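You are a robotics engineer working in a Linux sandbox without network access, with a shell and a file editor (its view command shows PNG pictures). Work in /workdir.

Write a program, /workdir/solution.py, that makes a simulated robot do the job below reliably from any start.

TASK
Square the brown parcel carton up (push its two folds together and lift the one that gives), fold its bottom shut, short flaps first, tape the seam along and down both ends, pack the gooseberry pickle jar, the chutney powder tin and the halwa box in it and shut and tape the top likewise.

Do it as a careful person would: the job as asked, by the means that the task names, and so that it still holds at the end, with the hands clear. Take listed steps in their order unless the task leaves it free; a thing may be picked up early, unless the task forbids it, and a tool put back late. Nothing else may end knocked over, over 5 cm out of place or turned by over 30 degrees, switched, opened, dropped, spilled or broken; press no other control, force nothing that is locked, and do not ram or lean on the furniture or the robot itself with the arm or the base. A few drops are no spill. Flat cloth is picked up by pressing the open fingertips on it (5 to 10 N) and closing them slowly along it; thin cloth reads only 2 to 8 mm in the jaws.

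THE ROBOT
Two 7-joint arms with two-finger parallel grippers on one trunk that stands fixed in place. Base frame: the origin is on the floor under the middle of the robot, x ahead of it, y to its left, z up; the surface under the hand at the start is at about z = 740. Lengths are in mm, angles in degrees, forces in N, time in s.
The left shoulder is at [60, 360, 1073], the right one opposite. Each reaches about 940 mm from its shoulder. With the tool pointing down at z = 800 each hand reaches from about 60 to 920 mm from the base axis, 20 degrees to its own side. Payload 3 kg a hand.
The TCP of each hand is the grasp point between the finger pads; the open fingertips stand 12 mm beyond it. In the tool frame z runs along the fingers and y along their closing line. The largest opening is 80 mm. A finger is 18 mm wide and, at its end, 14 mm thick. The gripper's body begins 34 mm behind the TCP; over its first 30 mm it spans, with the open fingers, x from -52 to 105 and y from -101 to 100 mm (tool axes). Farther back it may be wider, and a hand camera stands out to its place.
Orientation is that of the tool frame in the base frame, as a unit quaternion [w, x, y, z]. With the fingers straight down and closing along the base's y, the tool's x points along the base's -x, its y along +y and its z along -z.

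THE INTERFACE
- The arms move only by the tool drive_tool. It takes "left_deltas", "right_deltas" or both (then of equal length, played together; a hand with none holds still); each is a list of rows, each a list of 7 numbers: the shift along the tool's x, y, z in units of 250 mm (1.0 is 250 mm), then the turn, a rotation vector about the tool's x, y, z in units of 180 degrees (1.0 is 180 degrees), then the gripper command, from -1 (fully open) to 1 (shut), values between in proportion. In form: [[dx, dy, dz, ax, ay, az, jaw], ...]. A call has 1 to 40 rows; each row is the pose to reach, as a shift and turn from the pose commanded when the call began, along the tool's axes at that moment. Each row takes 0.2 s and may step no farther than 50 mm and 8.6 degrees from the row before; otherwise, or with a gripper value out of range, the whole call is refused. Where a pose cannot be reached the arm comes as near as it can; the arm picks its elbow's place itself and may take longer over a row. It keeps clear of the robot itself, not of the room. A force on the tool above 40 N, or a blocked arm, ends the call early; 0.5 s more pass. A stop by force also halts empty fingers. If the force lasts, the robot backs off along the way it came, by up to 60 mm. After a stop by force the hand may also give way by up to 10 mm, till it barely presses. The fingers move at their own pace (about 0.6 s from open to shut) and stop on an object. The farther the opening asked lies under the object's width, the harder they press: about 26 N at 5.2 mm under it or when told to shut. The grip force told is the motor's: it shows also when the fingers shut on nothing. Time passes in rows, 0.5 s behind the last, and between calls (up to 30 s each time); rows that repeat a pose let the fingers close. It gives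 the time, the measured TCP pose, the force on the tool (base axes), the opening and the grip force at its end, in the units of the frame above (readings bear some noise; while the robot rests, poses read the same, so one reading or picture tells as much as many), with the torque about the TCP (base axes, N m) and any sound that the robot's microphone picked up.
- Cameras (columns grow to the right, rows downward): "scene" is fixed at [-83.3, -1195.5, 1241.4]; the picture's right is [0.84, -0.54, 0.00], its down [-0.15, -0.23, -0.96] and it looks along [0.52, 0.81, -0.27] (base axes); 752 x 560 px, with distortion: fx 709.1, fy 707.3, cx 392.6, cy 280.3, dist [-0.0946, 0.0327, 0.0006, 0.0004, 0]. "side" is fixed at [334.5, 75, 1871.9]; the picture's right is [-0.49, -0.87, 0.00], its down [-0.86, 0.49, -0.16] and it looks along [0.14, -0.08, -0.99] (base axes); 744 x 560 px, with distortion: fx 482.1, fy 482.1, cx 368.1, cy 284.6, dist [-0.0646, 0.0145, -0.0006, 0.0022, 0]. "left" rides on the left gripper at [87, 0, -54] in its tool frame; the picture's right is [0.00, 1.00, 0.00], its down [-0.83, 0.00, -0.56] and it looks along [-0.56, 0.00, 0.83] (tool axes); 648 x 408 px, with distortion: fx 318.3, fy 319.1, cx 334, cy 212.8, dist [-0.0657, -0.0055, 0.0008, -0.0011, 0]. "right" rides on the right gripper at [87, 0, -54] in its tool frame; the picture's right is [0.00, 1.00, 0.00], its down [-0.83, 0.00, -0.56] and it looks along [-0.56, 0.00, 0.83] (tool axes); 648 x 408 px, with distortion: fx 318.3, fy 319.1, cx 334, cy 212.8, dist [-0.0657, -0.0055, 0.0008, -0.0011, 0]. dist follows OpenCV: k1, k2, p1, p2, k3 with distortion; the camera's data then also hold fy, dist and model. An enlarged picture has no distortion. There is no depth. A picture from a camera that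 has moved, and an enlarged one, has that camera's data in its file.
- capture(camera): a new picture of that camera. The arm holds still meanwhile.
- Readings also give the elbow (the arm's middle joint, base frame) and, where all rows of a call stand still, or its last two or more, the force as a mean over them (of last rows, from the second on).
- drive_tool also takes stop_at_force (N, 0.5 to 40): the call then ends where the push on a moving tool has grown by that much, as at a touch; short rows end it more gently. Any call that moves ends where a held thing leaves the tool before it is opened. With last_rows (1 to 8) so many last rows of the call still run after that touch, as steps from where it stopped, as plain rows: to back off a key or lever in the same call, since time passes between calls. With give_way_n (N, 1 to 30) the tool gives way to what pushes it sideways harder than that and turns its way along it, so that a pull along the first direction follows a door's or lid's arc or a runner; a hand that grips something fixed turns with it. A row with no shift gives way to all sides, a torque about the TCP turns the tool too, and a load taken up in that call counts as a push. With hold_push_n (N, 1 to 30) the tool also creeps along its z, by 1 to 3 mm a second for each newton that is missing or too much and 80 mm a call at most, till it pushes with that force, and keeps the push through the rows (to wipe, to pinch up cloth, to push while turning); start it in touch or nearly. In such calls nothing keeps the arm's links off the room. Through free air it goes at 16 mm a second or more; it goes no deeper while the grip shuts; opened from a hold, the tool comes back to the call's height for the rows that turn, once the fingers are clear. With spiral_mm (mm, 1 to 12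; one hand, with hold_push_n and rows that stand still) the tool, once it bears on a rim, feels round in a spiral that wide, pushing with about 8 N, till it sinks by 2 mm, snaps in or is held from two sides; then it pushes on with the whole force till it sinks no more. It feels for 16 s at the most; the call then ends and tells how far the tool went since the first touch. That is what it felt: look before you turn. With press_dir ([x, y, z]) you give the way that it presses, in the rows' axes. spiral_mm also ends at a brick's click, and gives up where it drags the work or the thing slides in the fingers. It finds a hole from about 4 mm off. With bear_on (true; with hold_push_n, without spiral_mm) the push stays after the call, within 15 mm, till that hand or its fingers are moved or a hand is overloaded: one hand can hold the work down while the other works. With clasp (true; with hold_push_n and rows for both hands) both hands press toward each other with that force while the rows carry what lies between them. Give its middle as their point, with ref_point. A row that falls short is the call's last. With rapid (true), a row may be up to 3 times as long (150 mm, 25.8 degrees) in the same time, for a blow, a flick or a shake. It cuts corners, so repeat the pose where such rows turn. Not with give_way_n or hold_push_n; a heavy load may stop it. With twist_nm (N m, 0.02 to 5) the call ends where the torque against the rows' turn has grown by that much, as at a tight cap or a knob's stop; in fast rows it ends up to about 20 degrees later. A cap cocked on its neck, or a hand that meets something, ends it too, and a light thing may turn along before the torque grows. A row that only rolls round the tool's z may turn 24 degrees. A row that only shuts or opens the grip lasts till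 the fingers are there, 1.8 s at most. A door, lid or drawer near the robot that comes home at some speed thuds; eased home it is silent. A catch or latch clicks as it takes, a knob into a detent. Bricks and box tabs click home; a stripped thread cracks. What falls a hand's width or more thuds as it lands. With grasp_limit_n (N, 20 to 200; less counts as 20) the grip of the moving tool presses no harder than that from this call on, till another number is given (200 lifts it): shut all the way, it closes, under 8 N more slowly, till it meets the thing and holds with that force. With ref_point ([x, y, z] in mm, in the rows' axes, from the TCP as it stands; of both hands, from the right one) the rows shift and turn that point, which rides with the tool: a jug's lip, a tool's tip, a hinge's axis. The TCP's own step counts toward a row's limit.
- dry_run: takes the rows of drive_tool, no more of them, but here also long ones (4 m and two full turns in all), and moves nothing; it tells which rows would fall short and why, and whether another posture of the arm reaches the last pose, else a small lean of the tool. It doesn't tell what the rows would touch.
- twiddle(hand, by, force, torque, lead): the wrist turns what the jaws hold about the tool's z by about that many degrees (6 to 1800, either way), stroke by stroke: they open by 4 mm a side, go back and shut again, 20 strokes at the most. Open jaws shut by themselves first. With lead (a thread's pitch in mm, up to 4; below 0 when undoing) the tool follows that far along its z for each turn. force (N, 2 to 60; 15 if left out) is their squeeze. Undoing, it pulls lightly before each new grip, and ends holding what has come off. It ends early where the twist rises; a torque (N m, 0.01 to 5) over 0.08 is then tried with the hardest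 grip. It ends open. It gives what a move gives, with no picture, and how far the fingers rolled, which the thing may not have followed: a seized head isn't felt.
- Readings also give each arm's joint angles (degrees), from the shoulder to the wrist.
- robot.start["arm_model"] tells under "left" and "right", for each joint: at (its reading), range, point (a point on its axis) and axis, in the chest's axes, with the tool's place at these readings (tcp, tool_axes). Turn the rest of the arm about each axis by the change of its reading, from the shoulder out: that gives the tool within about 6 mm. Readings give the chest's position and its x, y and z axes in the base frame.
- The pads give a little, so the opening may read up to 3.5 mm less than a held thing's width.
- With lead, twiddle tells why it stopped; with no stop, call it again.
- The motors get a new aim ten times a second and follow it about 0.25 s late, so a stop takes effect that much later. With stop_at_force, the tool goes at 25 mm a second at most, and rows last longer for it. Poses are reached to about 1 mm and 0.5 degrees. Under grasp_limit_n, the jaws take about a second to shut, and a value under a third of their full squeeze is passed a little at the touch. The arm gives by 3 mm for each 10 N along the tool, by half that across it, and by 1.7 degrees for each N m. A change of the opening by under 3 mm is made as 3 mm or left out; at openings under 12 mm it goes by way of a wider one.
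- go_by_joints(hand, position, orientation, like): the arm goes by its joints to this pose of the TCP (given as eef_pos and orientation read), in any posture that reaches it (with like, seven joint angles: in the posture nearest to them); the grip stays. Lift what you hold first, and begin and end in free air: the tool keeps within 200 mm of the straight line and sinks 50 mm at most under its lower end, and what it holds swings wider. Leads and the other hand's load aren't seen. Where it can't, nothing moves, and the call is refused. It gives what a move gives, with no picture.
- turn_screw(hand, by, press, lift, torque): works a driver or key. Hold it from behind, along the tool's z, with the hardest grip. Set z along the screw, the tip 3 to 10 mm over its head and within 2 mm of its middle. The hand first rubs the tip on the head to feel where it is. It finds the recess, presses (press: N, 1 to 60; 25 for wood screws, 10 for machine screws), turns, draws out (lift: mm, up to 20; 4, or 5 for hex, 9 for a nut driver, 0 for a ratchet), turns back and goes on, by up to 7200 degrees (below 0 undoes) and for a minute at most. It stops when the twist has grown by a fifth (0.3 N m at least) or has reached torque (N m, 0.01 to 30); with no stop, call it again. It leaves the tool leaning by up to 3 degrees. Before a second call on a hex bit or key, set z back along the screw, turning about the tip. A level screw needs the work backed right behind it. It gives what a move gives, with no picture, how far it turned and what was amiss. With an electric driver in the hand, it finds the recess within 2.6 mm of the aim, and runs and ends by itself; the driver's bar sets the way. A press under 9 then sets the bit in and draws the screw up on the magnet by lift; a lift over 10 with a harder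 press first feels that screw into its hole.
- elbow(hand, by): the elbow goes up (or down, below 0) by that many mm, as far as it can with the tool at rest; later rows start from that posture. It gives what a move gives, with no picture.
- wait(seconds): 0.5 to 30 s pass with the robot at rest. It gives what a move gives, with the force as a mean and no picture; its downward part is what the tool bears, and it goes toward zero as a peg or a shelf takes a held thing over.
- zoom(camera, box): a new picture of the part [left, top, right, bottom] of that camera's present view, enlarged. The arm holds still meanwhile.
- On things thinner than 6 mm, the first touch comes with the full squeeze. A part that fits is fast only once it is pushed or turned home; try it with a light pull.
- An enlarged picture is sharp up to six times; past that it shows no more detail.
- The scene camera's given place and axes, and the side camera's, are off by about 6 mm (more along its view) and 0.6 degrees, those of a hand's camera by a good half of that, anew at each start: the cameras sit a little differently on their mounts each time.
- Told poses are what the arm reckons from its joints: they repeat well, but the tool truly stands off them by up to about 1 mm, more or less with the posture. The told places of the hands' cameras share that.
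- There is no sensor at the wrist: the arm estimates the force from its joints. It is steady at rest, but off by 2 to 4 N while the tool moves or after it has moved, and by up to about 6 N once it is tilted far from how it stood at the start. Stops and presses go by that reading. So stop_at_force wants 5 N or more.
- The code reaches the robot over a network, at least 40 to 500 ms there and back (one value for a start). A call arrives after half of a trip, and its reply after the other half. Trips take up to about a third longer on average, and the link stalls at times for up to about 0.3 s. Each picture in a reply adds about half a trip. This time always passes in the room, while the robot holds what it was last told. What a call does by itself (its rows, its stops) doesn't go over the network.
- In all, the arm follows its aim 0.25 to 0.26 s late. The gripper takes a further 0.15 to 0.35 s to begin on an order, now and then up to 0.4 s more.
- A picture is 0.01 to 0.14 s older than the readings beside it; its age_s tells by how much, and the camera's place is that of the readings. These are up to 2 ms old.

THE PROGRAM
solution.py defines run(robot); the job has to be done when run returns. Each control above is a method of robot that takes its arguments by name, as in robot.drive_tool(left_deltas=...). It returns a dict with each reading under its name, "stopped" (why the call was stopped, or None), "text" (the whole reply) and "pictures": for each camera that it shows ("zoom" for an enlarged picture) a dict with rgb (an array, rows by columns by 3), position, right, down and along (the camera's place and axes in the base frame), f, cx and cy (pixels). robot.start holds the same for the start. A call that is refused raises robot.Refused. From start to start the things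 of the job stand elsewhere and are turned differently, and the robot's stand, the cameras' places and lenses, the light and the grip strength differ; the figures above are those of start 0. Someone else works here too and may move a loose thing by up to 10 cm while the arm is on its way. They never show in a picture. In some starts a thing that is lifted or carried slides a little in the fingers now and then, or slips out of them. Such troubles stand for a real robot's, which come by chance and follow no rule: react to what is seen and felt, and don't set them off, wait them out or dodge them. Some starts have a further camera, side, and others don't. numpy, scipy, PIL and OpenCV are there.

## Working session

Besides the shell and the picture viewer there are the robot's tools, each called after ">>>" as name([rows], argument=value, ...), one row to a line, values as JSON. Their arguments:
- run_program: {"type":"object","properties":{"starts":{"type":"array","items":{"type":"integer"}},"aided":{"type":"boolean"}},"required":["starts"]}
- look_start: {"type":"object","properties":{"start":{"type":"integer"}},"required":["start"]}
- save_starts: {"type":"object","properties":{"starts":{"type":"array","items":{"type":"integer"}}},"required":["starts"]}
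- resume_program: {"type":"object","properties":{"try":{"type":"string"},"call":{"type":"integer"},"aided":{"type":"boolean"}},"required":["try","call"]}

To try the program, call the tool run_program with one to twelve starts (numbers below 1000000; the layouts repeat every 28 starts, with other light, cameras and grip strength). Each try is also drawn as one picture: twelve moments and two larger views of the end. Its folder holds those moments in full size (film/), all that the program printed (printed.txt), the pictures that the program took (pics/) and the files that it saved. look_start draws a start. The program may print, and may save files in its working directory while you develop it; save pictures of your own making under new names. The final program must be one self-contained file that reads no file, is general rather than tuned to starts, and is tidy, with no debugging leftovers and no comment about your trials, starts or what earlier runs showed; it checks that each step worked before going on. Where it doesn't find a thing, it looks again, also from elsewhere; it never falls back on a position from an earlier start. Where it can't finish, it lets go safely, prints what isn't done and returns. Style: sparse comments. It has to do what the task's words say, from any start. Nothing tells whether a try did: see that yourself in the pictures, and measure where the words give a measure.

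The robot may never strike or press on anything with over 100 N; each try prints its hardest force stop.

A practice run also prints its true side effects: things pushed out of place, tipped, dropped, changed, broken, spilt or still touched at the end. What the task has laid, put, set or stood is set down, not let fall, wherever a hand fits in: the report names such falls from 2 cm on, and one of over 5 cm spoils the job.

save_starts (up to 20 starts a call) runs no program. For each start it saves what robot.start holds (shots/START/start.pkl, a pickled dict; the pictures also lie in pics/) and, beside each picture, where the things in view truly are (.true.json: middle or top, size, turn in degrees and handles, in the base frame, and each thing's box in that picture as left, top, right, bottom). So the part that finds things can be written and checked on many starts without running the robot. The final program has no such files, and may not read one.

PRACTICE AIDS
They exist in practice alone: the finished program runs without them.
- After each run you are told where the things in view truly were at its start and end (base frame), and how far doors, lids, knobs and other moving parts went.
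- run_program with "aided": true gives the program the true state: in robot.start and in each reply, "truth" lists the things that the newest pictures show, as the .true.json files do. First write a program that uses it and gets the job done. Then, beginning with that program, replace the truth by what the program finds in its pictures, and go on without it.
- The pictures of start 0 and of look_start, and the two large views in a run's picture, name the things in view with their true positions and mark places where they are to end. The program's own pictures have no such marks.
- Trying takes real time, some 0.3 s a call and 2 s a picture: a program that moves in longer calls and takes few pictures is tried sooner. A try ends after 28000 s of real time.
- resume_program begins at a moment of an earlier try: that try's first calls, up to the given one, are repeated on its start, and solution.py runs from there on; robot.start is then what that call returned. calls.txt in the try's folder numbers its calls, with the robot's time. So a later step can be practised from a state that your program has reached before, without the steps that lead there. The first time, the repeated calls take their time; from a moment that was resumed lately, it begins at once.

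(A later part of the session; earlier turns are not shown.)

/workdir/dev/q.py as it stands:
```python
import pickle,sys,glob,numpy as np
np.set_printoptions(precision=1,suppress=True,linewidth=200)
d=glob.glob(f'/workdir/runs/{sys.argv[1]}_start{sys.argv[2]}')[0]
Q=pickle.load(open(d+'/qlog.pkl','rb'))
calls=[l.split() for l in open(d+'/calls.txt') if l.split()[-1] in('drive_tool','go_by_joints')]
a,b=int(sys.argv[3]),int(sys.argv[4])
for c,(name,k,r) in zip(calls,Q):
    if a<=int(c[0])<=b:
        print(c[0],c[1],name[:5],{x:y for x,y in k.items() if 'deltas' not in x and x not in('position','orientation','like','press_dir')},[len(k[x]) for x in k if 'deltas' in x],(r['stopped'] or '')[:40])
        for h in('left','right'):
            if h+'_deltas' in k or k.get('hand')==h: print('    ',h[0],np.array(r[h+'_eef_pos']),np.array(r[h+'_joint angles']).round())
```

```bash
cd /workdir; python3 dev/sm.py 097 57 68 77; ls runs/097_start57 runs/097_start57/film; ls runs/097_start57/pics | wc -l
```

```text
## 097_start57  0#0 1#17 2#54 3#64 4#82 5#94 6#103 7#152 8#161 9#173 10#182 11#200 12#218 13#236 14#246 15#256 end#595 t1228 real1863
 0: work (460.0,-110.0,238.0)
 1: #20 t31 drive 27 L[-0.4 -0.6 0.3] 80 R[-1.4 0.3 0. ] 80 row 8 (right hand): LIMIT at 40 N (the reading | #27 th1 ly s8 l5 q0.29 from(-42.6,-24.1,1.8) | #30 t53 drive 27 L[-0.9 -0.9 0.1] 80 R[-2.5 -0.6 3. ] 80 row 8 (right hand): LIMIT at 40 N (the reading | #37 th1 ly s8 l4 q0.28 from(-42.8,-24.5,2.0)
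 6: dry l15:meet 73/0 | #117 MOVED blue tape  by[-152.  344.  384.] to[ 308. -194. 1153.] [989.0, 1317.0] | hold [ 18.3 177.3   1. ] 246 342 | seam [0.8 0.8 0.9]
 7: #161 th93 ly s2 l2 q0.99 from(-7.3,1.8,-0.6) err(5.4,-1.5,0.0)
 9: #182 th93 up s-3 l-58 q0.80 from(1.8,4.8,-0.1) err(2.3,1.9,-0.0) | #182 th92 up s-3 l-57 q0.80 from(1.7,5.9,-0.2) err(2.5,0.8,0.0) | #182 th93 up s-3 l-58 q0.80 from(3.6,13.1,-12.1) err(2.3,1.9,-0.0) | #182 th79 up s-5 l-24 q0.31 from(-1.1,17.4,-10.0) err(-10.9,10.8,61.9)
 10: #189 halwa ('(594.4,187.2,-1.4)', (68)) ('(-3.6,1.2,-1.4)', 68.0) | #199 MOVED halwa box by[-136. -293.    3.] to[ 462. -107.  781.] [749.0, 812.0] | #200 th93 up s-3 l-58 q0.79 from(0.2,-0.9,-0.1) err(2.2,1.9,-0.0) | #200 th92 up s-13 l-57 q0.26 from(2.1,27.1,-10.2) err(0.1,2.7,-14.0)
 11: #207 goose ('(591.3,5.5,-0.1)', (76)) ('(-5.7,-0.5,-0.1)', 76.0) | #217 MOVED gooseberry by[-179. -161.    1.] to[ 418. -155.  783.] [748.0, 818.0] | #218 th92 up s-3 l-58 q0.80 from(-5.6,0.6,-0.6) err(2.4,1.5,-0.0) | #218 th98 up s-17 l-62 q0.24 from(5.7,16.1,-0.8) err(6.0,4.6,-29.8)
 12: #225 chutn ('(593.6,96.2,-0.0)', (78)) ('(-3.4,0.2,-0.0)', 78.0) | #235 MOVED chutney po by[-100. -159.    5.] to[497. -63. 788.] [752.0, 825.0] | #236 th92 up s-3 l-58 q0.81 from(-0.1,-0.1,-0.0) err(2.5,1.6,0.0) | #236 th92 up s-16 l-67 q0.27 from(-9.9,26.2,3.3) err(9.2,4.4,-51.3)
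 13: #246 th93 up s35 l-58 q0.82 from(0.3,0.1,0.4) err(2.2,1.8,-0.2) | #246 th91 up s-13 l-70 q0.22 from(-8.6,15.5,8.6) err(8.8,1.5,-54.4) | #246 th96 up s-23 l-64 q0.19 from(-4.6,12.2,3.5) err(11.3,5.5,-43.3)
 15: #260 MOVED blue tape  by[ 156. -347. -384.] to[ 464. -541.  769.] [740.0, 798.0] | #266 MOVED blue tape  by[-154.  342.  314.] to[ 310. -199. 1083.] [919.0, 1248.0] | hold [ 18.2 177.2   1.2] 240 329 | #297 t695 drive 30 L[-3.1 -2. 4. ] 54 R[-2.5 1.6 -2.7] 22 row 28 (left hand): LIMIT at 51 N (the reading | #308 MOVED gooseberry by[62. 39. -2.] to[ 480. -116.  781.] [747.0, 815.0] | #308 MOVED chutney po by[106. -78.  -6.] to[ 605. -142.  782.] [747.0, 817.0] | #308 MOVED halwa box by[ 74. -17.  -4.] to[ 534. -129.  777.] [747.0, 807.0] | #309 th83 up s81 l26 q0.49 from(-33.1,-52.2,-29.2) err(31.3,22.0,89.2) | #309 th92 up s82 l1 q0.81 from(-19.8,0.0,19.1) err(2.
## 097_start68  0#0 1#17 2#34 3#44 4#65 5#77 6#86 7#135 8#144 9#153 10#162 11#180 12#198 13#216 14#226 15#245 end#493 t1048 real1625
 0: work (480.0,-140.0,235.0)
 6: dry l15:meet 35/0 | #98 MOVED blue tape  by[-198.  384.  384.] to[ 315. -204. 1153.] [988.0, 1317.0] | hold [ 18.3 179.   -1.8] 237 306 | seam [0.8 0.8 1. ]
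 7: #143 MOVED gooseberry by[13. -3.  0.] to[632. -27. 782.] [748.0, 816.0] | #144 th92 ly s6 l0 q0.81 from(1.9,-7.8,-9.4) err(2.1,-3.7,0.3) | #144 th71 up s66 l43 q0.22 from(20.9,-5.8,-17.0) err(25.0,-38.0,-13.9) | #144 th92 ly s6 l0 q0.81 from(-12.6,-0.7,-3.4) err(2.1,-3.7,0.3) | #144 th87 up s66 l98 q0.31 from(-14.5,1.2,3.5) err(-2.6,-41.7,-6.4)
 10: #169 halwa ('(506.1,117.4,36.6)', (68)) ('(-2.6,1.3,-1.4)', 68.0) | #179 MOVED halwa box by[ -30. -256.   -1.] to[ 479. -138.  777.] [747.0, 807.0]
 11: #187 goose ('(627.8,-27.1,0.1)', (76)) ('(-3.4,2.4,-35.9)', 76.0) | #197 MOVED gooseberry by[-196. -155.   -1.] to[ 436. -182.  781.] [747.0, 815.0]
 12: #215 MOVED chutney po by[ -37. -140.   -1.] to[526. -94. 782.] [747.0, 817.0] | #216 th92 up s-13 l-55 q0.78 from(7.8,1.7,0.6) err(-0.7,-1.7,0.1) | #216 th92 up s-14 l-55 q0.79 from(-13.9,1.1,-21.4) err(-0.6,-1.7,0.1)
 13: #225 MOVED gooseberry by[-56. -78.   0.] to[ 381. -254.  781.] [747.0, 815.0] | #225 MOVED chutney po by[-54. -79.   0.] to[ 472. -173.  782.] [747.0, 817.0] | #225 MOVED halwa box by[-55. -78.   0.] to[ 426. -210.  777.] [747.0, 807.0] | #226 th93 up s-42 l-56 q0.82 from(-96.5,-2.5,1.6) err(-0.2,-1.6,-0.7) | #226 th91 up s19 l-55 q0.43 from(-62.2,-1.6,1.1) err(-34.5,-1.5,-0.1) | #226 th94 up s55 l-56 q0.84 from(-9.1,13.6,-23.1) err(0.6,-1.5,-0.0) | #226 th84 up s-8 l-48 q0.20 from(-1.9,-20.6,1.8) err(-0.7,12.4,-54.9)
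 14: #235 MOVED gooseberry by[-4. -8.  0.] to[ 377. -262.  781.] [747.0, 815.0] | #235 MOVED chutney po by[-7. -6.  0.] to[ 465. -179.  782.] [747.0, 817.0] | #235 MOVED halwa box by[-5. -8.  0.] to[ 421. -218.  777.] [747.0, 807.0] | #236 th104 up s105 l37 q0.76 from(5.4,-0.6,-2.3) err(-13.7,-0.7,1.0) | #236 th94 up s88 l18 q0.79 from(-8.7,-0.6,-1.5) err(0.3,-0.6,0.2) | #236 th104 up s105 l37 q0.76 from(13.7,-2.2,-0.3) err(-13.7,-0.7,1.0) | #236 th94 up s90 l19 q0.80 from(-0.3,-2.1,0.5) err(0.3,-0.6,0.2) | #244 MOVED chutney po by[-11.   9.   0.] to[ 454. -170.  782.] [747.0, 817.0] | #244 MOVED halwa box by[-12.   8.   0.] to[ 409. -210.  777.] [747.0, 807.0] | #245 th101 up s104 l38 q0.78 from(17.9,13.8,-6.8) err(-14.0,-0.7,1.0) | #245 th101 up s105 l32 q0.76 from(18.3,13.4,-7.1) err(-14.4,-0.5,1.3) | #245 th101 up s104 l38 q0.78 from(1.3,-1.8,-0.8) err(-14.1,-0.7,1.0) | #245 th101 up s107 l32 q0.76 from(16.8,-0.9,-1.1) err(-14.4,-0.5,1.3)
 15: #249 MOVED blue tape  by[ 200. -387. 
## 097_start77  0#0 1#17 2#26 3#36 4#45 5#57 6#66 7#147 8#156 9#165 10#174 11#231 12#249 13#267 14#283 15#293 end#504 t1118 real1614
 0: work (510.0,-110.0,231.2)
 6: #76 MOVED blue tape  by[-196.  224.  381.] to[ 324. -156. 1150.] [986.0, 1314.0] | hold [ 18.5 179.8  -1.4] 226 322 | Interrupted: a pose is out of reach | #95 MOVED blue tape  by[ 165. -283. -381.] to[ 489. -439.  769.] [740.0, 798.0] | dry l14:meet 27/1 | #110 MOVED blue tape  by[-166.  282.  384.] to[ 323. -157. 1153.] [988.0, 1317.0] | hold [ 18.6 178.3  -1.7] 215 312 | #146 MOVED blue tape  by[ 167. -283. -384.] to[ 490. -440.  769.] [740.0, 798.0] | seam [0.8 0.8 0.8]
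 10: #185 t457 drive 27 L[-0.5 0.1 2.3] 36 R[0.7 0.1 1.2] 50 row 19 (left hand): the held thing left the tool; the commanded pose is no | #191 MOVED halwa box by[  27. -234.    2.] to[479. 107. 780.] [740.0, 820.0] | inside halwa 0.15 | #199 halwa None None | #206 halwa None None | #213 halwa ('(478.0,94.7,164.7)', (60)) ('(12.1,2.2,-90.3)', 80.0) | #220 halwa ('(483.2,103.5,165.0)', (60)) ('(2.3,5.0,-90.0)', 80.0) | #230 MOVED halwa box by[  17. -222.    5.] to[ 496. -115.  785.] [743.0, 827.0]
 11: #248 MOVED gooseberry by[-147. -419.   -1.] to[ 459. -170.  781.] [747.0, 815.0]
 12: #266 MOVED chutney po by[   3. -365.   -1.] to[532. -70. 782.] [747.0, 817.0]
 15: #303 MOVED blue tape  by[-156.  226.  315.] to[ 334. -214. 1084.] [920.0, 1248.0] | hold [ 18.8 178.6  -1.7] 208 320 | Interrupted: the roller has missed the carton | #344 MOVED gooseberry by[-153.  115.    0.] to[306. -54. 781.] [747.0, 815.0] | #344 MOVED chutney po by[-103.   -3.    0.] to[429. -72. 782.] [747.0, 817.0] | #344 MOVED halwa box by[-127.   54.    0.] to[369. -61. 785.] [743.0, 827.0] | #345 th83 up s36 l21 q0.03 from(2.1,33.9,-3.3) err(-100.7,38.9,66.4) | #345 th92 up s53 l35 q0.83 from(18.5,9.6,36.4) err(2.4,-2.1,0.7) | #354 MOVED blue tape  by[ 183. -166. -315.] to[ 517. -380.  769.] [740.0, 798.0] | dry r3:j4 at its 140/0 | dry r2:j3, 4 at  18/0 | dry r2:j3, 4 at  18/0 | dry r2:j3, 4 at  18/0 | dry r2:j3, 4 at  18/0 | dry r2:j3, 4 at  18/0 | #369 MOVED blue tape  by[-178.  188.  384.] to[ 339. -192. 1153.] [988.0, 1317.0] | hold [ 17.5 172.6  -0.8] 162 162 | #384 REFUSED drive_tool: row 1 steps farther than a row can; nothing moved  [] [] | Interrupted: row 1 steps farther than a row can; nothing moved | dry r1:j5, 6 at  358/97 | #399 th92 up s24 l80 q0.98 from(-1.3,-1.0,0.3) err(4.0,-0.9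,0.2) | seam [0.8 0.6 0. ] | #408 MOVED blue tape  by[ 180. -188. -384.] to[ 519. -380.  769.] [740.0, 798.0] | dry r2:j3, 4 at  19/0 | dry r2:j3, 4 at  20/0 | dry r2:j3, 4 at  20/0 | dry r2:j3, 4 at  20/0 | dry r2:j3, 4 at  20/0 | dry r2:j3, 4 at  20/0 | Interrupted: no posture suits t
runs/097_start57:
calls.txt
film
film.png
log.txt
pics
printed.txt
qlog.pkl
shots2.pkl
solution.py
state0.pkl
state1.pkl
state10.pkl
state11.pkl
state12.pkl
state13.pkl
state14.pkl
state15.pkl
state2.pkl
state3.pkl
state4.pkl
state5.pkl
state6.pkl
state7.pkl
state8.pkl
state9.pkl

runs/097_start57/film:
00_0s.png
01_46s.png
02_95s.png
03_125s.png
04_194s.png
05_279s.png
06_397s.png
07_557s.png
08_768s.png
09_900s.png
10_1054s.png
11_1228s.png
188
```

```bash
cd /workdir; sed -n '/== 15/,$p' runs/097_start57/log.txt | cut -c1-260 | head -50; python3 dev/q.py 097 57 290 300
```

```text
== 15 tape the top #256 t607 real873
   #260 MOVED blue tape  by[ 156. -347. -384.] to[ 464. -541.  769.] [740.0, 798.0]
gun 0.8912330269813538 0.9032258064516129
  #260 gun (462.5,-543.2,9.1) (-1.9,-1.9,-0.9)
   #266 MOVED blue tape  by[-154.  342.  314.] to[ 310. -199. 1083.] [919.0, 1248.0]
hold [ 18.2 177.2   1.2] 240 329
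   #297 t695 drive  30 L[-3.1 -2.   4. ] 54 R[-2.5  1.6 -2.7] 22  stopped in row 28 (left hand): the force on the tool passed its limit at 51 N (the reading
Interrupted: stopped in row 28 (left hand): the force on the tool passed its limit at 51 N (the readings are from after the stop); the commanded pose is now the measured one
   #308 MOVED gooseberry by[62. 39. -2.] to[ 480. -116.  781.] [747.0, 815.0]
   #308 MOVED chutney po by[106. -78.  -6.] to[ 605. -142.  782.] [747.0, 817.0]
   #308 MOVED halwa box by[ 74. -17.  -4.] to[ 534. -129.  777.] [747.0, 807.0]
  #309 fit (508.7,-142.7,266.5) th83 up s81 l26 q0.49 from(-33.1,-52.2,-29.2) err(31.3,22.0,89.2) true th92 up bt=1 ft=-38 rt=58
  #309 fit (538.9,-124.6,174.3) th92 up s82 l1 q0.81 from(-19.8,0.0,19.1) err(2.0,2.4,-3.1) true th92 up bt=1 ft=-38 rt=58
   #310 dry left hand would fall short: row 7, 8, 9, 10 (row 7: the arm is stretched; short by 23.0 mm and 0.0 degrees; no clear posture reaches the last pose from here)
   #311 t723 go_by left 0 L[ 0.6 -0.6 -0.7] 68 R[-1.2 -0.9  0.9] 56   q[ -16.   27.   66.  110.  -29.   86. -105.]
   #312 t725 go_by left 0 L[-0.7 -0.9  0.2] 68 R[-0.4 -0.3  0.5] 56   q[ -44.   45.   94.  106.  -37.   88. -125.]
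   #313 dry left hand would fall short: row 7, 8, 9, 10 (row 7: the arm is stretched; short by 24.0 mm and 0.0 degrees; no clear posture reaches the last pose from here)
   #314 t728 go_by left 0 L[ 0.3 -2.  -0.6] 68 R[-2.8  0.   1.2] 56   q[  -9.   18.   47.  108.  -10.   80. -145.]
   #315 t730 go_by left 0 L[-1.  -1.2  0.2] 68 R[-1.1 -0.6 -1.6] 56   q[   8.    5.   24.  109.    3.   76. -154.]
   #316 dry left hand would fall short: row 7, 8, 9, 10 (row 7: the arm is stretched; short by 23.0 mm and 0.0 degrees; no clear posture reaches the last pose from here)
   #317 t732 go_by left 0 L[-0.5 -1.6  0.4] 68 R[-1.1 -0.4 -0.5] 56   q[  30.    4.    1.  109.    4.   76. -156.]
   #318 dry left hand would fall short: row 7, 8, 9, 10 (row 7: the arm is stretched; short by 23.0 mm and 0.0 degrees; no clear posture reaches the last pose from here)
   #319 t734 go_by left 0 L[-0.4 -0.9  0.3] 68 R[-0.9  0.7 -0.8] 56   q[ -13.    6.   46.  109.    0.   76. -153.]
   #320 dry left hand would fall short: row 7, 8, 9, 10 (row 7: the arm is stretched; short by 23.0 mm and 0.0 degrees; no clear posture reaches the last pose from here)
   #321 t737 go_by left 0 L[ 0.6 -0.6  0. ] 68 R[-1.3  0.2 -1.7] 56   q[ -36.   13.   72.  108.   -8.   77. -147.]
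   #322 dry left hand would fall short: row 7, 8, 9, 10 (row 7: the arm is stretched; short by 22.0 mm and 0.0 degrees; no clear posture reaches the last pose from here)
   #323 t739 go_by left 0 L[ 0.2 -1.4  0.2] 68 R[-1.3 -1.2  0. ] 56   q[ -43.   45.   94.  106.  -37.   88. -125.]
   #327 MOVED food board by[48. -6.  0.] to[645.  90. 744.] [740.0, 748.0]
   #332 MOVED blue tape  by[ 166. -342. -314.] to[ 476. -541.  769.] [740.0, 798.0]
gun 0.9765427708625793 0.9322033898305084
  #332 gun (474.8,-543.3,8.8) (-1.6,-2.1,-0.2)
   #335 dry left hand would fall short: row 5, 6, 7, 8, 9, 10, 11, 12, 13 (row 5: the arm is stretched; short by 30.0 mm and 11.0 degrees; another posture of the arm reaches the last pose) right hand would fall short: row 31, 32, 33, 34, 35, 36, 37, 38, 39, 40
   #336 t766 go_by left 0 L[-1.5 -2.   2.1] 80 R[-3.3  0.1 -4.7] 22   q[ -94.  -41.   67.   76.   62.  135. -156.]
   #337 t768 go_by left 0 L[-0.9 -1.   0.7] 80 R[-1.9  0.5 -4.5] 22   q[-120.  -80.   49.   66.  103.  163. -172.]
   #338 t772 go_by right 0 L[-0.5 -0.6  0.8] 80 R[-3.8  1.6 -4.6] 22   q[ 15. -61. -35. 160.  48.  67.  50.]
   #339 dry left hand would fall short: row 5, 6, 7, 8, 9, 10, 11, 12, 13 (row 5: joint 5 at its end (1 is at the shoulder); short by 36.0 mm and 13.0 degrees; another posture of the arm reaches the last pose) right hand would fall short: row 31, 32, 33, 34, 3
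   #340 t776 go_by left 0 L[-0.6 -0.4  1.1] 80 R[-3.8  1.3 -4.8] 22   q[-118.  -78.   51.   66.  100.  161. -173.]
   #341 t778 go_by right 0 L[-0.3 -0.6  0.5] 80 R[-1.9  1.7 -4.2] 22   q[ -6. -43. -26. 154.  31.  68.  44.]
   #342 t779 go_by right 0 L[ 0.  -0.3  0.1] 80 R[-2.9  2.1 -3.1] 22   q[ -7. -50. -19. 160.  60.  84.  40.]
   #343 dry left hand would fall short: row 5, 6, 7, 8, 9, 10, 11, 12, 13 (row 5: joint 5 at its end (1 is at the shoulder); short by 36.0 mm and 13.0 degrees; another posture of the arm reaches the last pose) right hand would fall short: row 31, 32, 33, 34 (r
   #344 t784 go_by left 0 L[ 0.  -0.3 -0.2] 80 R[-4.4  2.9 -3.5] 22   q[-117.  -76.   55.   66.   95.  159. -174.]
   #345 t785 go_by right 0 L[ 0.4 -0.3 -0.1] 80 R[-3.1  2.7 -3.8] 22   q[-19. -48. -10. 159.  64.  91.  36.]
   #346 dry left hand would fall short: row 5, 6, 7, 8, 9, 10, 11, 12, 13 (row 5: the arm is stretched; short by 37.0 mm and 14.0 degrees; another posture of the arm reaches the last pose) right hand would fall short: row 31, 32, 33, 34 (row 31: the arm would 
   #347 t790 go_by left 0 L[ 0.  -0.5  0.3] 80 R[-2.6  1.9 -3.9] 22   q[-115.  -73.   59.   66.   90.  156. -174.]
   #348 t791 go_by right 0 L[ 0.2 -0.4  0.2] 80 R[-2.  1. -4.] 22   q[-12. -42. -22. 154.  32.  72.  42.]
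   #349 t793 go_by right 0 L[ 0.3 -0.6  0.5] 80 R[-3.4  0.3 -3.3] 22   q[ 15. -60. -35. 160.  47.  68.  50.]
   #350 dry left hand would fall short: row 5, 6, 7, 8, 9, 10, 11, 12, 13 (row 5: the arm is stretched; short by 41.0 mm and 15.0 degrees; another posture of the arm reaches the last pose) right hand would fall short: row 31, 32, 33, 34, 35, 36, 37, 38, 39, 40
   #351 t797 go_by left 0 L[-0.1 -1.2  0.2] 80 R[-3.   1.4 -4.4] 22   q[-113.  -69.   64.   66.   84.  152. -173.]
   #352 t799 go_by right 0 L[-0.7 -1.1  0.4] 80 R[-4.5  2.1 -3.9] 22   q[ -6. -43. -26. 154.  31.  68.  44.]
   #353 t800 go_by right 0 L[-0.5 -1.   0.9] 80 R[-2.8  1.4 -4.2] 22   q[ -7. -50. -19. 160.  60.  84.  40.]
290 671.3 drive {'rapid': True} [4] 
     r [ 523.3   -6.  1018.3] [-4. 38. 29. 92. 44. 99. 39.]
291 672.5 drive {} [2] 
     r [ 522.4   -6.4 1016.1] [-5. 38. 30. 94. 45. 97. 30.]
292 673.8 drive {'rapid': True} [3] 
     r [ 523.1   -6.4 1018.9] [-4. 38. 29. 92. 44. 99. 39.]
293 675.5 drive {} [5] 
     r [ 511.5  -23.2 1043.6] [ -6.  33.  29.  96.  46. 101.  38.]
294 677.7 drive {'hold_push_n': 9} [8] 
     r [ 501.1  -39.2 1034.9] [ -7.  31.  29.  99.  45. 102.  37.]
295 680.4 drive {} [10] 
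     l [296.8  23.  906.8] [ 49.  -6.   5. 156.  25.  29.  89.]
296 689.1 drive {'hold_push_n': 9} [40] 
     r [ 394.8 -207.  1022.5] [-20.  10.  22. 128.  38. 108.  11.]
297 695.2 drive {} [30, 30] stopped in row 28 (left hand): the force
     l [499.9 -47.4 880. ] [ 43.  22.  -1. 120.  19.  34.  83.]
     r [ 301.9 -350.7  897.5] [-35.  23.  12. 139.  24. 102. -68.]
298 698.3 drive {} [6, 6] 
     l [502.2 -40.3 919.2] [ 42.  18.  -2. 120.  18.  39.  84.]
     r [ 301.7 -350.4  897.6] [-35.  23.  12. 139.  24. 102. -68.]
299 700.8 drive {} [9, 9] 
     l [ 503.5  -39.8 1009.7] [ 42.  10.  -3. 116.  14.  50.  88.]
     r [ 301.2 -350.2 1159.9] [-36. -10.  10. 134.  33. 138. -55.]
```

```bash
cd /workdir; sed -n '/== 15/,$p' runs/097_start77/log.txt | cut -c1-260 | head -32;  python3 dev/q.py 097 77 305 345
```

```text
== 15 tape the top #293 t658 real922
gun 0.8899981379508972 0.8983050847457628
  #297 gun (488.8,-440.5,9.3) (-1.3,-0.3,-0.7)
   #303 MOVED blue tape  by[-156.  226.  315.] to[ 334. -214. 1084.] [920.0, 1248.0]
hold [ 18.8 178.6  -1.7] 208 320
Interrupted: the roller has missed the carton
   #344 MOVED gooseberry by[-153.  115.    0.] to[306. -54. 781.] [747.0, 815.0]
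   #344 MOVED chutney po by[-103.   -3.    0.] to[429. -72. 782.] [747.0, 817.0]
   #344 MOVED halwa box by[-127.   54.    0.] to[369. -61. 785.] [743.0, 827.0]
  #345 fit (464.5,-102.9,246.6) th83 up s36 l21 q0.03 from(2.1,33.9,-3.3) err(-100.7,38.9,66.4) true th87 up bt=27 ft=43 lt=88 rt=88
  #345 fit (361.2,-62.4,180.9) th92 up s53 l35 q0.83 from(18.5,9.6,36.4) err(2.4,-2.1,0.7) true th87 up bt=27 ft=43 lt=88 rt=88
   #354 MOVED blue tape  by[ 183. -166. -315.] to[ 517. -380.  769.] [740.0, 798.0]
gun 0.8525367379188538 0.9193548387096774
  #354 gun (516.2,-379.7,9.8) (-0.7,0.4,-0.2)
   #357 dry right hand would fall short: row 3, 4, 5, 6, 7, 8, 30, 31, 32, 33, 34, 35, 36, 37, 38, 39, 40 (row 3: joint 4 at its end (1 is at the shoulder); short by 140.0 mm and 0.0 degrees; another posture of the arm reaches the last pose)
   #358 t794 go_by left 0 L[0.3 0.6 0.7] 69 R[-0.6 -0.2 -3.4] 22   q[ -15.  -19.   33.  114.   29.  112. -147.]
   #359 t797 go_by right 0 L[0.3 0.6 1.1] 69 R[ 0.   0.1 -4.7] 22   q[-63.  19.  66. 117. -12.  44.  -3.]
   #360 t799 go_by right 0 L[0.  1.1 0.8] 69 R[-2.   0.3 -3.6] 22   q[-87.  45.  95. 100. -27.  44.  10.]
   #361 t803 go_by right 0 L[-0.2  0.9  1.7] 69 R[-2.8  0.6 -4.9] 22   q[-143.   73.  139.  160.   36.   53.   62.]
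   #362 dry right hand would fall short: row 2, 3, 4, 5, 6, 7, 8, 9, 30, 31, 32, 33, 34, 35, 36, 37, 38, 39, 40 (row 2: joint 3, 4 at its end (1 is at the shoulder); short by 18.0 mm and 0.0 degrees; another posture of the arm reaches the last pose)
   #363 dry right hand would fall short: row 2, 3, 4, 5, 6, 7, 8, 9, 30, 31, 32, 33, 34, 35, 36, 37, 38, 39, 40 (row 2: joint 3, 4 at its end (1 is at the shoulder); short by 18.0 mm and 0.0 degrees; another posture of the arm reaches the last pose)
   #364 dry right hand would fall short: row 2, 3, 4, 5, 6, 7, 8, 9, 30, 31, 32, 33, 34, 35, 36, 37, 38, 39, 40 (row 2: joint 3, 4 at its end (1 is at the shoulder); short by 18.0 mm and 0.0 degrees; another posture of the arm reaches the last pose)
   #365 dry right hand would fall short: row 2, 3, 4, 5, 6, 7, 8, 9, 30, 31, 32, 33, 34, 35, 36, 37, 38, 39, 40 (row 2: joint 3, 4 at its end (1 is at the shoulder); short by 18.0 mm and 0.0 degrees; another posture of the arm reaches the last pose)
   #366 dry right hand would fall short: row 2, 3, 4, 5, 6, 7, 8, 9, 30, 31, 32, 33, 34, 35, 36, 37, 38, 39, 40 (row 2: joint 3, 4 at its end (1 is at the shoulder); short by 18.0 mm and 0.0 degrees; another posture of the arm reaches the last pose)
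   #369 MOVED blue tape  by[-178.  188.  384.] to[ 339. -192. 1153.] [988.0, 1317.0]
hold [ 17.5 172.6  -0.8] 162 162
   #373 t838 drive  3 L[-0.2  1.7 15.7] 54 R[-2.   0.  -3.3] 22 heard: rip 
   #375 t840 drive  3 L[-0.7  2.1 16.6] 54 R[-1.4  1.  -3.8] 22 heard: rip 
   #377 t843 drive  3 L[-0.3  1.6 15.8] 54 R[-1.4  0.  -3.9] 22 heard: rip 
   #379 t847 drive  8 L[ 0.1  1.4 15.3] 54 R[-0.1  0.9  5.1] 22 heard: rip 
   #380 t849 drive  10 L[ 0.1 -0.5  1.7] 53 R[-1.5  0.4  6.6] 22 heard: rip 
   #381 t858 drive  40 L[ 0.1 -0.7  0. ] 53 R[-0.7 -0.9  6.1] 22 heard: rip, rip, rip, rip, rip 
305 692.8 drive {} [33, 33] 
     l [328.2 -45.3 959.1] [-107.    1.  163.  138.    0.   43.  119.]
     r [551.7 -11.2 977.2] [ -1.  46.  26.  83.  38. 100.  29.]
306 693.6 drive {} [1] 
     r [550.  -10.8 979.6] [ -1.  45.  27.  83.  39. 100.  29.]
307 695.0 drive {'rapid': True} [3] 
     r [549.6 -10.8 982.3] [  1.  46.  25.  81.  37. 103.  38.]
308 696.1 drive {} [2] 
     r [550.1 -11.  980.2] [ -1.  45.  26.  83.  39. 100.  29.]
309 697.5 drive {'rapid': True} [3] 
     r [550.  -11.1 982.5] [  1.  46.  25.  81.  38. 103.  37.]
310 698.5 drive {} [2] 
     r [549.4 -10.8 981.3] [ -1.  45.  27.  83.  39. 101.  30.]
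311 699.8 drive {'rapid': True} [3] 
     r [550.1 -11.5 982.8] [  1.  46.  25.  80.  38. 103.  37.]
312 700.9 drive {} [2] 
     r [549.6 -11.3 981.5] [ -1.  46.  27.  83.  39. 101.  30.]
313 702.2 drive {'rapid': True} [3] 
     r [549.5 -11.6 984.1] [  1.  46.  25.  80.  38. 104.  37.]
314 703.3 drive {} [2] 
     r [550.  -11.5 998.1] [ -1.  44.  27.  82.  39. 102.  31.]
315 704.6 drive {'rapid': True} [3] 
     r [ 549.9  -10.8 1000.9] [  0.  45.  26.  80.  38. 105.  39.]
316 705.7 drive {} [2] 
     r [549.6 -11.4 998.7] [ -1.  45.  27.  82.  40. 103.  30.]
317 707.0 drive {'rapid': True} [3] 
     r [ 549.8  -11.6 1001.7] [  0.  45.  26.  80.  38. 105.  39.]
318 708.1 drive {} [2] 
     r [549.5 -11.9 999.5] [ -1.  45.  27.  82.  39. 103.  31.]
319 709.4 drive {'rapid': True} [3] 
     r [ 550.   -11.7 1002.7] [  0.  46.  26.  80.  39. 105.  38.]
320 710.5 drive {} [2] 
     r [549.4 -12.5 999.9] [ -1.  45.  27.  82.  40. 103.  31.]
321 711.8 drive {'rapid': True} [3] 
     r [ 549.5  -11.3 1002.7] [  0.  46.  26.  80.  39. 106.  39.]
322 712.9 drive {} [2] 
     r [ 549.5  -12.3 1017.5] [ -2.  44.  27.  82.  41. 105.  32.]
323 714.2 drive {'rapid': True} [3] 
     r [ 549.8  -11.7 1019.7] [ -0.  45.  26.  79.  40. 107.  40.]
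324 715.3 drive {} [2] 
     r [ 549.6  -13.2 1018.4] [ -2.  44.  28.  81.  41. 105.  32.]
325 716.7 drive {'rapid': True} [3] 
     r [ 549.1  -12.  1021. ] [ -0.  45.  26.  79.  40. 107.  40.]
326 717.8 drive {} [2] 
     r [ 549.1  -12.9 1018.5] [ -2.  44.  27.  81.  40. 105.  32.]
327 719.1 drive {'rapid': True} [3] 
     r [ 549.   -12.6 1021.6] [ -0.  45.  26.  79.  40. 108.  40.]
328 720.2 drive {} [2] 
     r [ 549.3  -13.5 1019.7] [ -2.  44.  28.  81.  41. 106.  32.]
329 721.5 drive {'rapid': True} [3] 
     r [ 549.8  -12.8 1022. ] [ -0.  45.  26.  79.  40. 108.  40.]
330 723.2 drive {} [5] 
     r [ 539.1  -33.3 1044.8] [ -2.  40.  26.  83.  40. 110.  41.]
331 725.5 drive {'hold_push_n': 9} [8] 
     r [ 530.6  -49.9 1033.6] [ -3.  39.  25.  86.  40. 110.  40.]
332 731.1 drive {} [25] 
     l [319.8  -6.5 905.8] [-65.   3. 118. 150.  19.  26. 100.]
333 739.9 drive {'hold_push_n': 9} [40] 
     r [ 444.1 -222.8  986.1] [-17.  23.  20. 115.  31. 109.  10.]
334 742.2 drive {} [6, 6] 
     l [325.6   2.  946.1] [-74.  13. 123. 150.  -0.  32. 114.]
     r [ 444.3 -222.9  986.1] [-17.  23.  20. 115.  31. 109.  10.]
335 744.1 drive {} [6, 6] 
     l [ 325.7    2.2 1010.3] [-85.  21. 136. 147.  -6.  44. 119.]
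     r [ 443.9 -222.6 1160.8] [-19.   9.  20. 107.  39. 128.  21.]
337 747.8 drive {} [14] 
     r [ 490.3 -402.5 1099.7] [-22. -30.  14. 147.  16.  48. -27.]
338 750.8 drive {} [11] 
     r [ 490.8 -402.6  794.8] [-25.  20.  26. 154.  40.  -9. -52.]
339 752.5 drive {'stop_at_force': 12} [5] 
     r [ 491.1 -402.6  770.5] [-28.  26.  27. 152.  38. -13. -53.]
340 755.4 drive {} [9] 
     r [ 490.6 -401.9 1020.3] [-14. -22.   8. 154.  13.  34. -25.]
342 761.1 drive {} [24, 24] 
     l [ 412.5   72.5 1215.4] [-60.  47. 125. 115. -37.  95. -19.]
     r [ 411.4 -309.5 1215.6] [  7. -37.   1. 132.   1.  85. -82.]
```

```bash
cd /workdir; sed -n '/== 12/,/== 14/p' runs/097_start68/log.txt | cut -c1-280 | head -32; python3 dev/q.py 097 68 216 226
```

```text
== 12 pack the chutney powder tin #198 t463 real684
item chutn 0.98 0.87 0.0
  #205 chutn ('(560.6,45.9,-0.1)', np.int64(78)) ('(-2.0,1.4,-38.1)', 78.0)
   #215 MOVED chutney po by[ -37. -140.   -1.] to[526. -94. 782.] [747.0, 817.0]
  #216 fit (481.8,-132.8,234.8) th92 up s-13 l-55 q0.78 from(7.8,1.7,0.6) err(-0.7,-1.7,0.1) true th87 up bt=-55 ft=-54 lt=-19 rt=0
  #216 fit (481.8,-132.9,234.7) th92 up s-14 l-55 q0.79 from(-13.9,1.1,-21.4) err(-0.6,-1.7,0.1) true th87 up bt=-55 ft=-54 lt=-19 rt=0
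inside chutn 0.9644865989685059
== 13 fold the short top flaps #216 t495 real724
   #225 MOVED gooseberry by[-56. -78.   0.] to[ 381. -254.  781.] [747.0, 815.0]
   #225 MOVED chutney po by[-54. -79.   0.] to[ 472. -173.  782.] [747.0, 817.0]
   #225 MOVED halwa box by[-55. -78.   0.] to[ 426. -210.  777.] [747.0, 807.0]
  #226 fit (425.8,-211.5,233.1) th93 up s-42 l-56 q0.82 from(-96.5,-2.5,1.6) err(-0.2,-1.6,-0.7) true th87 up bt=-55 ft=-54 lt=-43 rt=54
  #226 fit (446.2,-183.9,233.7) th91 up s19 l-55 q0.43 from(-62.2,-1.6,1.1) err(-34.5,-1.5,-0.1) true th87 up bt=-55 ft=-54 lt=-43 rt=54
  #226 fit (425.4,-212.2,233.8) th94 up s55 l-56 q0.84 from(-9.1,13.6,-23.1) err(0.6,-1.5,-0.0) true th87 up bt=-55 ft=-54 lt=-43 rt=54
  #226 fit (437.4,-219.5,178.9) th84 up s-8 l-48 q0.20 from(-1.9,-20.6,1.8) err(-0.7,12.4,-54.9) true th87 up bt=-55 ft=-54 lt=-43 rt=54
== 14 fold the long top flaps #226 t519 real753
218 503.4 drive {} [32, 32] 
     l [558.3 -24.2 973.4] [-16.  34.  53. 106.  11.  55.  80.]
     r [ 405.8 -242.1  974. ] [-54. -80.  68. 169. 102.  90.  80.]
219 506.5 drive {} [12, 12] 
     l [538.9 -54.4 882.4] [-19.  56.  55. 105.  21.  51.  65.]
     r [ 430.6 -207.   879.3] [-67. -52.  94. 168. 140.  83.  49.]
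220 508.7 drive {'stop_at_force': 16} [8, 8] 
     l [534.8 -58.2 844.5] [-17.  59.  53. 104.  20.  49.  63.]
     r [ 434.1 -203.1  848.2] [-75. -48. 102. 166. 143.  82.  43.]
221 511.2 drive {} [10, 10] 
     l [559.2 -23.1 973.5] [-17.  34.  53. 106.  11.  55.  80.]
     r [ 405.9 -241.5  974.3] [-48. -68.  64. 168.  96.  77.  79.]
223 517.9 drive {} [30, 30] 
     l [ 397.8   56.9 1216.1] [ -1. -24.  35. 117.  14.  83. -60.]
     r [ 399.1 -322.9 1215.9] [ -24.  -43.   21.  133.   14.   88. -100.]
```

```bash
cd /workdir; grep -E '^ *(29[3-9]|30[0-6]|332)\b' runs/097_start77/calls.txt | cut -c1-300; python3 dev/q.py 097 77 293 305; python3 dev/q.py 097 77 66 92; sed -n '/== 6/,/== 7/p' runs/097_start77/log.txt | cut -c1-260 | head -16
```

```text
293 658.6 s capture
294 659.2 s dry_run
295 662.9 s drive_tool
296 664.1 s wait
297 664.3 s capture
298 670.9 s drive_tool
299 675.4 s drive_tool
300 675.7 s dry_run
301 680.2 s drive_tool
302 681.5 s wait
303 681.7 s capture
304 691.0 s drive_tool
305 692.8 s drive_tool
306 693.6 s drive_tool
332 731.1 s drive_tool
295 662.9 drive {} [15] 
     r [ 404.  -472.2  988.8] [-43. -29.  27. 158.  17.  49. -40.]
298 670.9 drive {} [19] 
     r [ 468.1 -462.3  769. ] [ -24.   26.   17.  138.  123.   -2. -142.]
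299 675.4 drive {} [17] 
     r [ 463.3 -463.  1099.2] [-26. -34.   9. 151.  19.  46. -39.]
301 680.2 drive {} [16, 16] 
     l [ 359.4  -44.3 1211.2] [-49.  65. 120. 128. -43.  62. -16.]
     r [ 319.8 -240.1 1101.2] [-19. -11.  15. 138.  37. 120.  -4.]
304 691.0 drive {} [40, 40] 
     l [ 348.3  140.9 1022.8] [-104.   40.  137.  156.  -21.   55.  115.]
     r [551.8 -10.9 977.1] [ -1.  46.  26.  83.  38. 100.  29.]
305 692.8 drive {} [33, 33] 
     l [328.2 -45.3 959.1] [-107.    1.  163.  138.    0.   43.  119.]
     r [551.7 -11.2 977.2] [ -1.  46.  26.  83.  38. 100.  29.]
68 177.6 drive {} [15] 
     r [ 431.9 -409.8  988.7] [ 31. -30. -40. 155. -24.  51.   1.]
71 187.2 drive {} [19] 
     r [ 495.2 -400.8  769.1] [ 151.  -27. -155.  154.   18.  -18.  -37.]
72 191.3 drive {} [17] 
     r [ 492.8 -402.3 1099. ] [ 124.   42. -136.  146.   44.   56.  -48.]
74 196.6 drive {} [16, 16] 
     l [ 384.3    2.9 1280.7] [ 12. -21.  18. 114.  42.  84. -89.]
     r [ 304.3 -180.6 1169.7] [ 128.   36. -137.  140.   59.  136.    2.]
77 207.6 drive {} [40, 40] 
     l [ 421.5  179.5 1092.6] [-13. -29.  31. 139.  25.  72.  57.]
     r [ 586.7  -11.2 1048.5] [ 53.  51. -56.  82.  90. 128.  26.]
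78 210.6 drive {} [33, 33] 
     l [ 381.5  -39.9 1007. ] [ 20.  -2.  31. 130.   2.  51. 101.]
     r [ 586.9  -11.6 1048.6] [ 52.  51. -56.  82.  90. 128.  26.]
79 212.2 drive {} [4, 4] 
     l [ 382.1  -39.6 1007. ] [ 20.  -2.  31. 130.   1.  51. 101.]
     r [ 586.8  -11.4 1048.5] [ 52.  51. -56.  82.  90. 128.  26.]
80 213.7 drive {} [4, 4] 
     l [ 382.3  -39.7 1010.4] [ 20.  -2.  31. 130.   1.  52. 101.]
     r [ 586.7  -11.4 1159.7] [ 51.  43. -57.  76.  91. 131.  37.]
81 216.4 drive {} [10] 
     l [ 329.2  300.1 1009.9] [ 11. -49.   1. 170.   2.  59.  62.]
83 220.2 drive {} [14] 
     r [ 459.2 -462.4 1099.2] [ 104.   54. -131.  148.   56.   69.  -66.]
84 223.1 drive {} [11] 
     r [ 459.2 -462.   794.4] [  63.   40.  -65.  150.  107.   37. -103.]
85 224.8 drive {'stop_at_force': 12} [5] 
     r [ 458.7 -462.2  769.2] [  60.   44.  -60.  148.  112.   39. -106.]
86 227.7 drive {} [9] 
     r [ 458.4 -463.1 1019.6] [ 106.   47. -123.  154.   63.   56.  -70.]
88 233.4 drive {} [24, 24] 
     l [ 427.4   85.1 1215.7] [ 40. -18.  -2. 117.  -1.  82. -52.]
     r [ 428.  -293.6 1215.6] [ 128.   50. -139.  128.   30.   94. -110.]
== 6 tape the bottom #66 t173 real238
gun 0.9635927677154541 0.9322033898305084
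  #70 gun (518.3,-380.1,9.5) (-1.7,0.2,-0.5)
   #76 MOVED blue tape  by[-196.  224.  381.] to[ 324. -156. 1150.] [986.0, 1314.0]
hold [ 18.5 179.8  -1.4] 226 322
Interrupted: a pose is out of reach
  #91 fit (509.7,-104.9,231.2) th86 up s89 l50 q0.96 from(-0.5,0.1,0.0) err(0.5,-1.7,0.5) true th87 up bb=52 fb=46 lb=88 rb=89
   #95 MOVED blue tape  by[ 165. -283. -381.] to[ 489. -439.  769.] [740.0, 798.0]
gun 0.9292685389518738 0.8870967741935484
  #100 gun (486.8,-439.3,9.2) (-2.2,0.1,-0.8)
   #103 dry left hand would fall short: row 14, 15, 16, 17, 18, 19, 20 (row 14: the arm would meet the other arm; short by 27.0 mm and 1.0 degrees; another posture of the arm reaches the last pose)
   #104 t262 go_by left 0 L[0.4 1.2 1.2] 80 R[ 0.3  0.9 -4.6] 22   q[ -13.  -31.   26.  118.   47.   97. -101.]
   #105 t265 go_by right 0 L[0.3 0.7 1.2] 80 R[-1.1 -0.7 -3.8] 22   q[ 54.  44. -88.  90.  64. 157. -36.]
   #106 t269 go_by right 0 L[-0.1  0.1  1.3] 80 R[ 1.2 -0.9 -3.9] 22   q[-24. -14.   8. 129.  42. 130.   6.]
   #110 MOVED blue tape  by[-166.  282.  384.] to[ 323. -157. 1153.] [988.0, 1317.0]
hold [ 18.6 178.3  -1.7] 215 312
```

```bash
cd /workdir; export OMP_NUM_THREADS=1; cat dev/s14.py; cat dev/s13.py; cat dev/fake.py | head -120
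```

```text
exec(open('/workdir/dev/fake.py').read().split("if __name__")[0])
foot = dotted(rectangle(ORIGIN, (-104, 104), (-74, 74)))
stand = dotted(rectangle(ORIGIN, (-130, 130), (-80, 80)))
parts=dict(stand=(stand,[]),spread=(swept(spreading_way(ORIGIN)),['gun']),turn=(swept(turning_way(ORIGIN, ORIGIN.moved(40))),['gun']),tapeB=(swept(sum(taping_way(ORIGIN, 174, Hold()).values(), []), gun=True),['gun']),
 crease=(swept(sum(creasing_way(ORIGIN, True), [])),['gun',*ITEMS]),fold=(swept(folding_way(ORIGIN, 99, True)),['gun',*ITEMS]),tapeT=(swept(sum(taping_way(ORIGIN, 106, Hold()).values(), []), gun=True),['gun',*ITEMS]))
for n in map(int,sys.argv[2:]):
    r=Fake(n); job=Job(r); job.eyes.setup(n); e=job.eyes; e.map_table(None,e.c,e.g,e.i); g=job.ground
    builtins.print(n,'edge',EDGE[str(n)]['edge'],'board',sp(e.board),{k[:3]:sp(v.spot) for k,v in e.i.items()})
    for a in eval(sys.argv[1]):
        s=Spot(*a); o=[]
        for k,(sol,ign) in parts.items():
            m=moved_to(sol,s); c=g.clearance(m,ign)
            if c<25: o.append(f"{k} {c:.0f} "+min((t for t in g.things if t not in ign),key=lambda t:g.clearance(m,[u for u in g.things if u!=t]))[:4])
        builtins.print('   ',a,f'sup {g.support(moved_to(foot,s)):.0f}',' | '.join(o))
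exec(open('/workdir/dev/fake.py').read().split("if __name__")[0])
r=Fake(21); job=Job(r); rig=job.rig; r.job=job
def best(way,hands=HANDS,apart=False):
    T=tracks(way); C={}
    for h in hands:
        A=rig.arms[h]; C[h]=[(min(A.follow(qs[0],T[h])[1],30),qs) for w,qs,ch in rig.postures(h,T[h])[:4]]
    o=[max([c[0] for c in C[h]],default=-99) for h in hands]
    if apart:
        B={h:[[rig.arms[h].body(q) for q in qs] for m,qs in C[h] if m>0] for h in hands}
        o.append(max([min(min(gap(p[:LINKS],q),gap(p,q[:LINKS])) for p,q in zip(a,b)) for a in B['left'] for b in B['right']],default=-99))
    return '/'.join(f'{x:3.0f}' for x in o)
def one(a):
    box=Spot(*a)
    return f"{a} crease {best(sum(creasing_way(box,False),[]))} {best(sum(creasing_way(box,True),[]))} tape {best(sum(taping_way(box,174,Hold()).values(),[]),apart=True)} turn {best(turning_way(box,Spot(*box.at(20)[:2],265)))}"
if __name__=='__main__':
    with Pool(2) as p:
        for o in p.imap(one,eval(sys.argv[1])): builtins.print(o,flush=True)
import glob,pickle,json,sys
src=''.join(open(f).read() for f in sorted(glob.glob('/workdir/p/*.py')) if '40_' not in f)
exec(src); exec(open('/workdir/dev/truth.py').read().replace("_log = open('log.txt', 'w')","_log=sys.stdout"))
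from multiprocessing import Pool
EDGE=json.load(open('/workdir/dev/edges.json')); G21=pickle.load(open('/workdir/runs/060_start21/state1.pkl','rb'))['job']['ground']['d']
def alltruth(s):
    T={}
    for f in glob.glob(f'/workdir/shots/{s}/pics/*.true.json'): T.update(tdict(json.load(open(f))['things']))
    return T
class Fake:
    class Refused(Exception): pass
    def __init__(s,n):
        s.start=pickle.load(open(f'/workdir/shots/{n}/start.pkl','rb')); s.arms={h:Arm(s.start,h) for h in HANDS}
        s.q={h:V(*s.start[h+'_joint angles']) for h in HANDS}; s.cmd={h:s.arms[h].forward(s.q[h])[:2] for h in HANDS}; s.t=0; s.w=20; s.reset()
    def reset(s): s.m={h:99 for h in HANDS}; s.g=999; s.c=999; s.j=''; s.jg=999; s.tab=999; s.t0=s.t
    def reply(s):
        r={'stopped':None,'text':'heard: rip, snap','t':s.t}
        for h in HANDS:
            p,R=s.cmd[h]; x,y,z,w=Rotation.from_matrix(R).as_quat()
            r.update({h+'_eef_pos':p,h+'_orientation':[w,x,y,z],h+'_joint angles':s.q[h],h+'_grip_width':s.w,h+'_ft_force':[0,0,0]})
        return r
    def check(s,jump=False):
        B={h:s.job.rig.solid(h,s.q[h]) for h in HANDS}; g=gap(B['left'],B['right'])
        if jump: s.jg=min(s.jg,g)
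        elif g<s.g: s.g=g; s.at=f'{s.cmd["left"][0].round()}{s.cmd["right"][0].round()}'
        for h in HANDS: s.c=min(s.c,s.job.ground.clearance(B[h][6:],s.ignore))
    def drive_tool(s,**k):
        base=dict(s.cmd); rows={h:k[h+'_deltas'] for h in HANDS if h+'_deltas' in k}
        for i in range(len(next(iter(rows.values())))):
            for h in rows:
                r=np.array(rows[h][i]); p,R=base[h]; s.cmd[h]=(p+R@r[:3]*250,R@cv2.Rodrigues(r[3:6]*math.pi)[0])
                s.q[h],m=s.arms[h].solve(s.q[h],s.cmd[h],relax=1); s.m[h]=min(s.m[h],m)
            s.t+=.2
            if i%2==0: s.check()
        s.t+=.7; return s.reply()
    def dry_run(s,**k):
        q=dict(s.q); at=dict(s.cmd); rows={h:k[h+'_deltas'] for h in HANDS if h+'_deltas' in k}; out={}
        for i in range(len(next(iter(rows.values())))):
            for h in rows:
                r=np.array(rows[h][i]); p,R=s.cmd[h]; to=(p+R@r[:3]*250,R@cv2.Rodrigues(r[3:6]*math.pi)[0])
                for pose in between(at[h],to,row_count(at[h],to,45,8)):
                    q[h],m=s.arms[h].solve(q[h],pose,relax=1)
                    if m<.5: A=s.arms[h]; out.setdefault(h,f'{h} hand would fall short {i}j{np.minimum(q[h]-A.low,A.high-q[h]).argmin()+1}')
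                at[h]=to
            a,b=[s.arms[h].body(q[h]) for h in HANDS]
            if min(gap(a[:LINKS],b),gap(a,b[:LINKS]))<15: out.setdefault('o',f'other arm {i}')
        if out: s.j+='['+' '.join(v[0]+v.split()[-1] for v in out.values())+']'
        return {'text':' '.join(out.values())}
    def wait(s,seconds): s.t+=seconds; return s.reply()
    def go_by_joints(s,hand,position,orientation,like):
        q0=s.q[hand]; w,x,y,z=orientation; s.j+=hand[0]
        for t in np.linspace(0,1,12): s.q[hand]=q0+(V(*like)-q0)*t; s.check(True)
        s.cmd[hand]=(V(*position),Rotation.from_quat([x,y,z,w]).as_matrix()); s.t+=4; return s.reply()
class Eyes:
    def __init__(s,rig,ground): s.rig,s.ground=rig,ground
    def setup(s,n):
        T=alltruth(n); c=T['carton inside']; o=V(*c['top'])+rot(UP,c['yaw'])@V(0,45,0); e=EDGE[str(n)]
        s.c=Carton(Spot(o[0],o[1],c['yaw']%360)); s.g=Spot(*e['gun']); s.i={k:Item(Spot(*T[k]['centre'][:2],T[k]['yaw']),T[k]['foot_top_z'][1]-740) for k in ITEMS}
        s.sh=(round((e['edge']-EDGE['21']['edge'])/4),round((e['right']-EDGE['21']['right'])/4)); b=T[TIN]
        m=(V(*T[JAR]['centre'])+V(*T[HALWA]['centre'])+V(*T[TIN]['centre']))/3; s.board=Spot(m[0],m[1],b['yaw'])
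    def take(s,hands=HANDS): return [None]*len(hands)
    def hold(s,*a): return None
    def seek_carton(s,*a): return s.c
    def fit_carton(s,v,guess,*a,**k): return guess,1
    def carton(s,v,guess,*a,**k): return guess[0]
    def taped(s,*a): return True
    def inside(s,*a): return True
    def gun(s,v,about,reach,*a,**k): return s.g if reach>200 else about
    def items(s,v): return dict(s.i)
    def item(s,v,name,*a,**k): return s.i[name]
    def map_table(s,v,carton,gun,items):
        from scipy.ndimage import shift
        g=s.ground; mv=lambda f:shift(f,s.sh,order=0,mode='nearest'); g.table=mv(G21['table'])
        for k in('tall','high'): g.things[k]=G21['things'][k][0],mv(G21['things'][k][1])
        g.mark('gun',58,gun_outlines(gun)); g.mark('low',8,[rectangle(s.board,(-55,55),(-135,135))])
        for name,item in items.items(): g.mark(name,item.top,[KINDS[name].outline(item.spot)])
Job.note=lambda *a:None
def one(n):
    out=[]; r=Fake(n); job=Job(r); r.job=job; job.eyes.setup(n); r.ignore=[]
    global print
    print=lambda *a:None
    for i,(name,step,test) in enumerate(job.steps()):
        if i>LAST: break
        r.step=i; r.reset(); r.w=KINDS[name[9:]].width if 'pack' in name else 20; r.ignore=['gun'] if 'tape' in name else [name[9:]]; t=time.time(); c0=job.carton
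        try: step(); job.look()
        except Failed as e: out.append(f'{n}  {name} FAILED {e} {r.j}'); break
        try: test()
        except Failed as e: out.append(f'  {name} FAILED {e}'); break
        if i==1: out.append(f'{n}: flat{sp(c0.spot)} -> {sp(job.carton.spot.moved(-60))} work{sp(job.work)} edge {EDGE[str(n)]["edge"]:.0f}')
        bad=r.j.count('[')>BAD or min(r.m.values())<0 or r.g<(5 if 'long' in name else 12 if 'tape' in name else 30) or r.c<10 or r.jg<30
        if bad or VERB: out.append(f'  {i:2d} {name[:18]:18s} L{r.m["left"]:4.0f} R{r.m["right"]:4.0f} gap{r.g:4.0f} room{r.c:4.0f} jumps {r.j:5s} {r.jg:4.0f}  {r.at if r.g<35 else ""}')
    return '\n'.join(out)
if __name__=='__main__':
    VERB='-v' in sys.argv; BAD=0 if '-j' in sys.argv else 1; LAST=([int(a[2:]) for a in sys.argv if a.startswith('-l')] or [99])[0]
    N=[int(a) for a in sys.argv[1:] if a.isdigit()] or range(28)
    with Pool(2) as p:
        for o in p.imap(one,N): builtins.print(o,flush=True)
```

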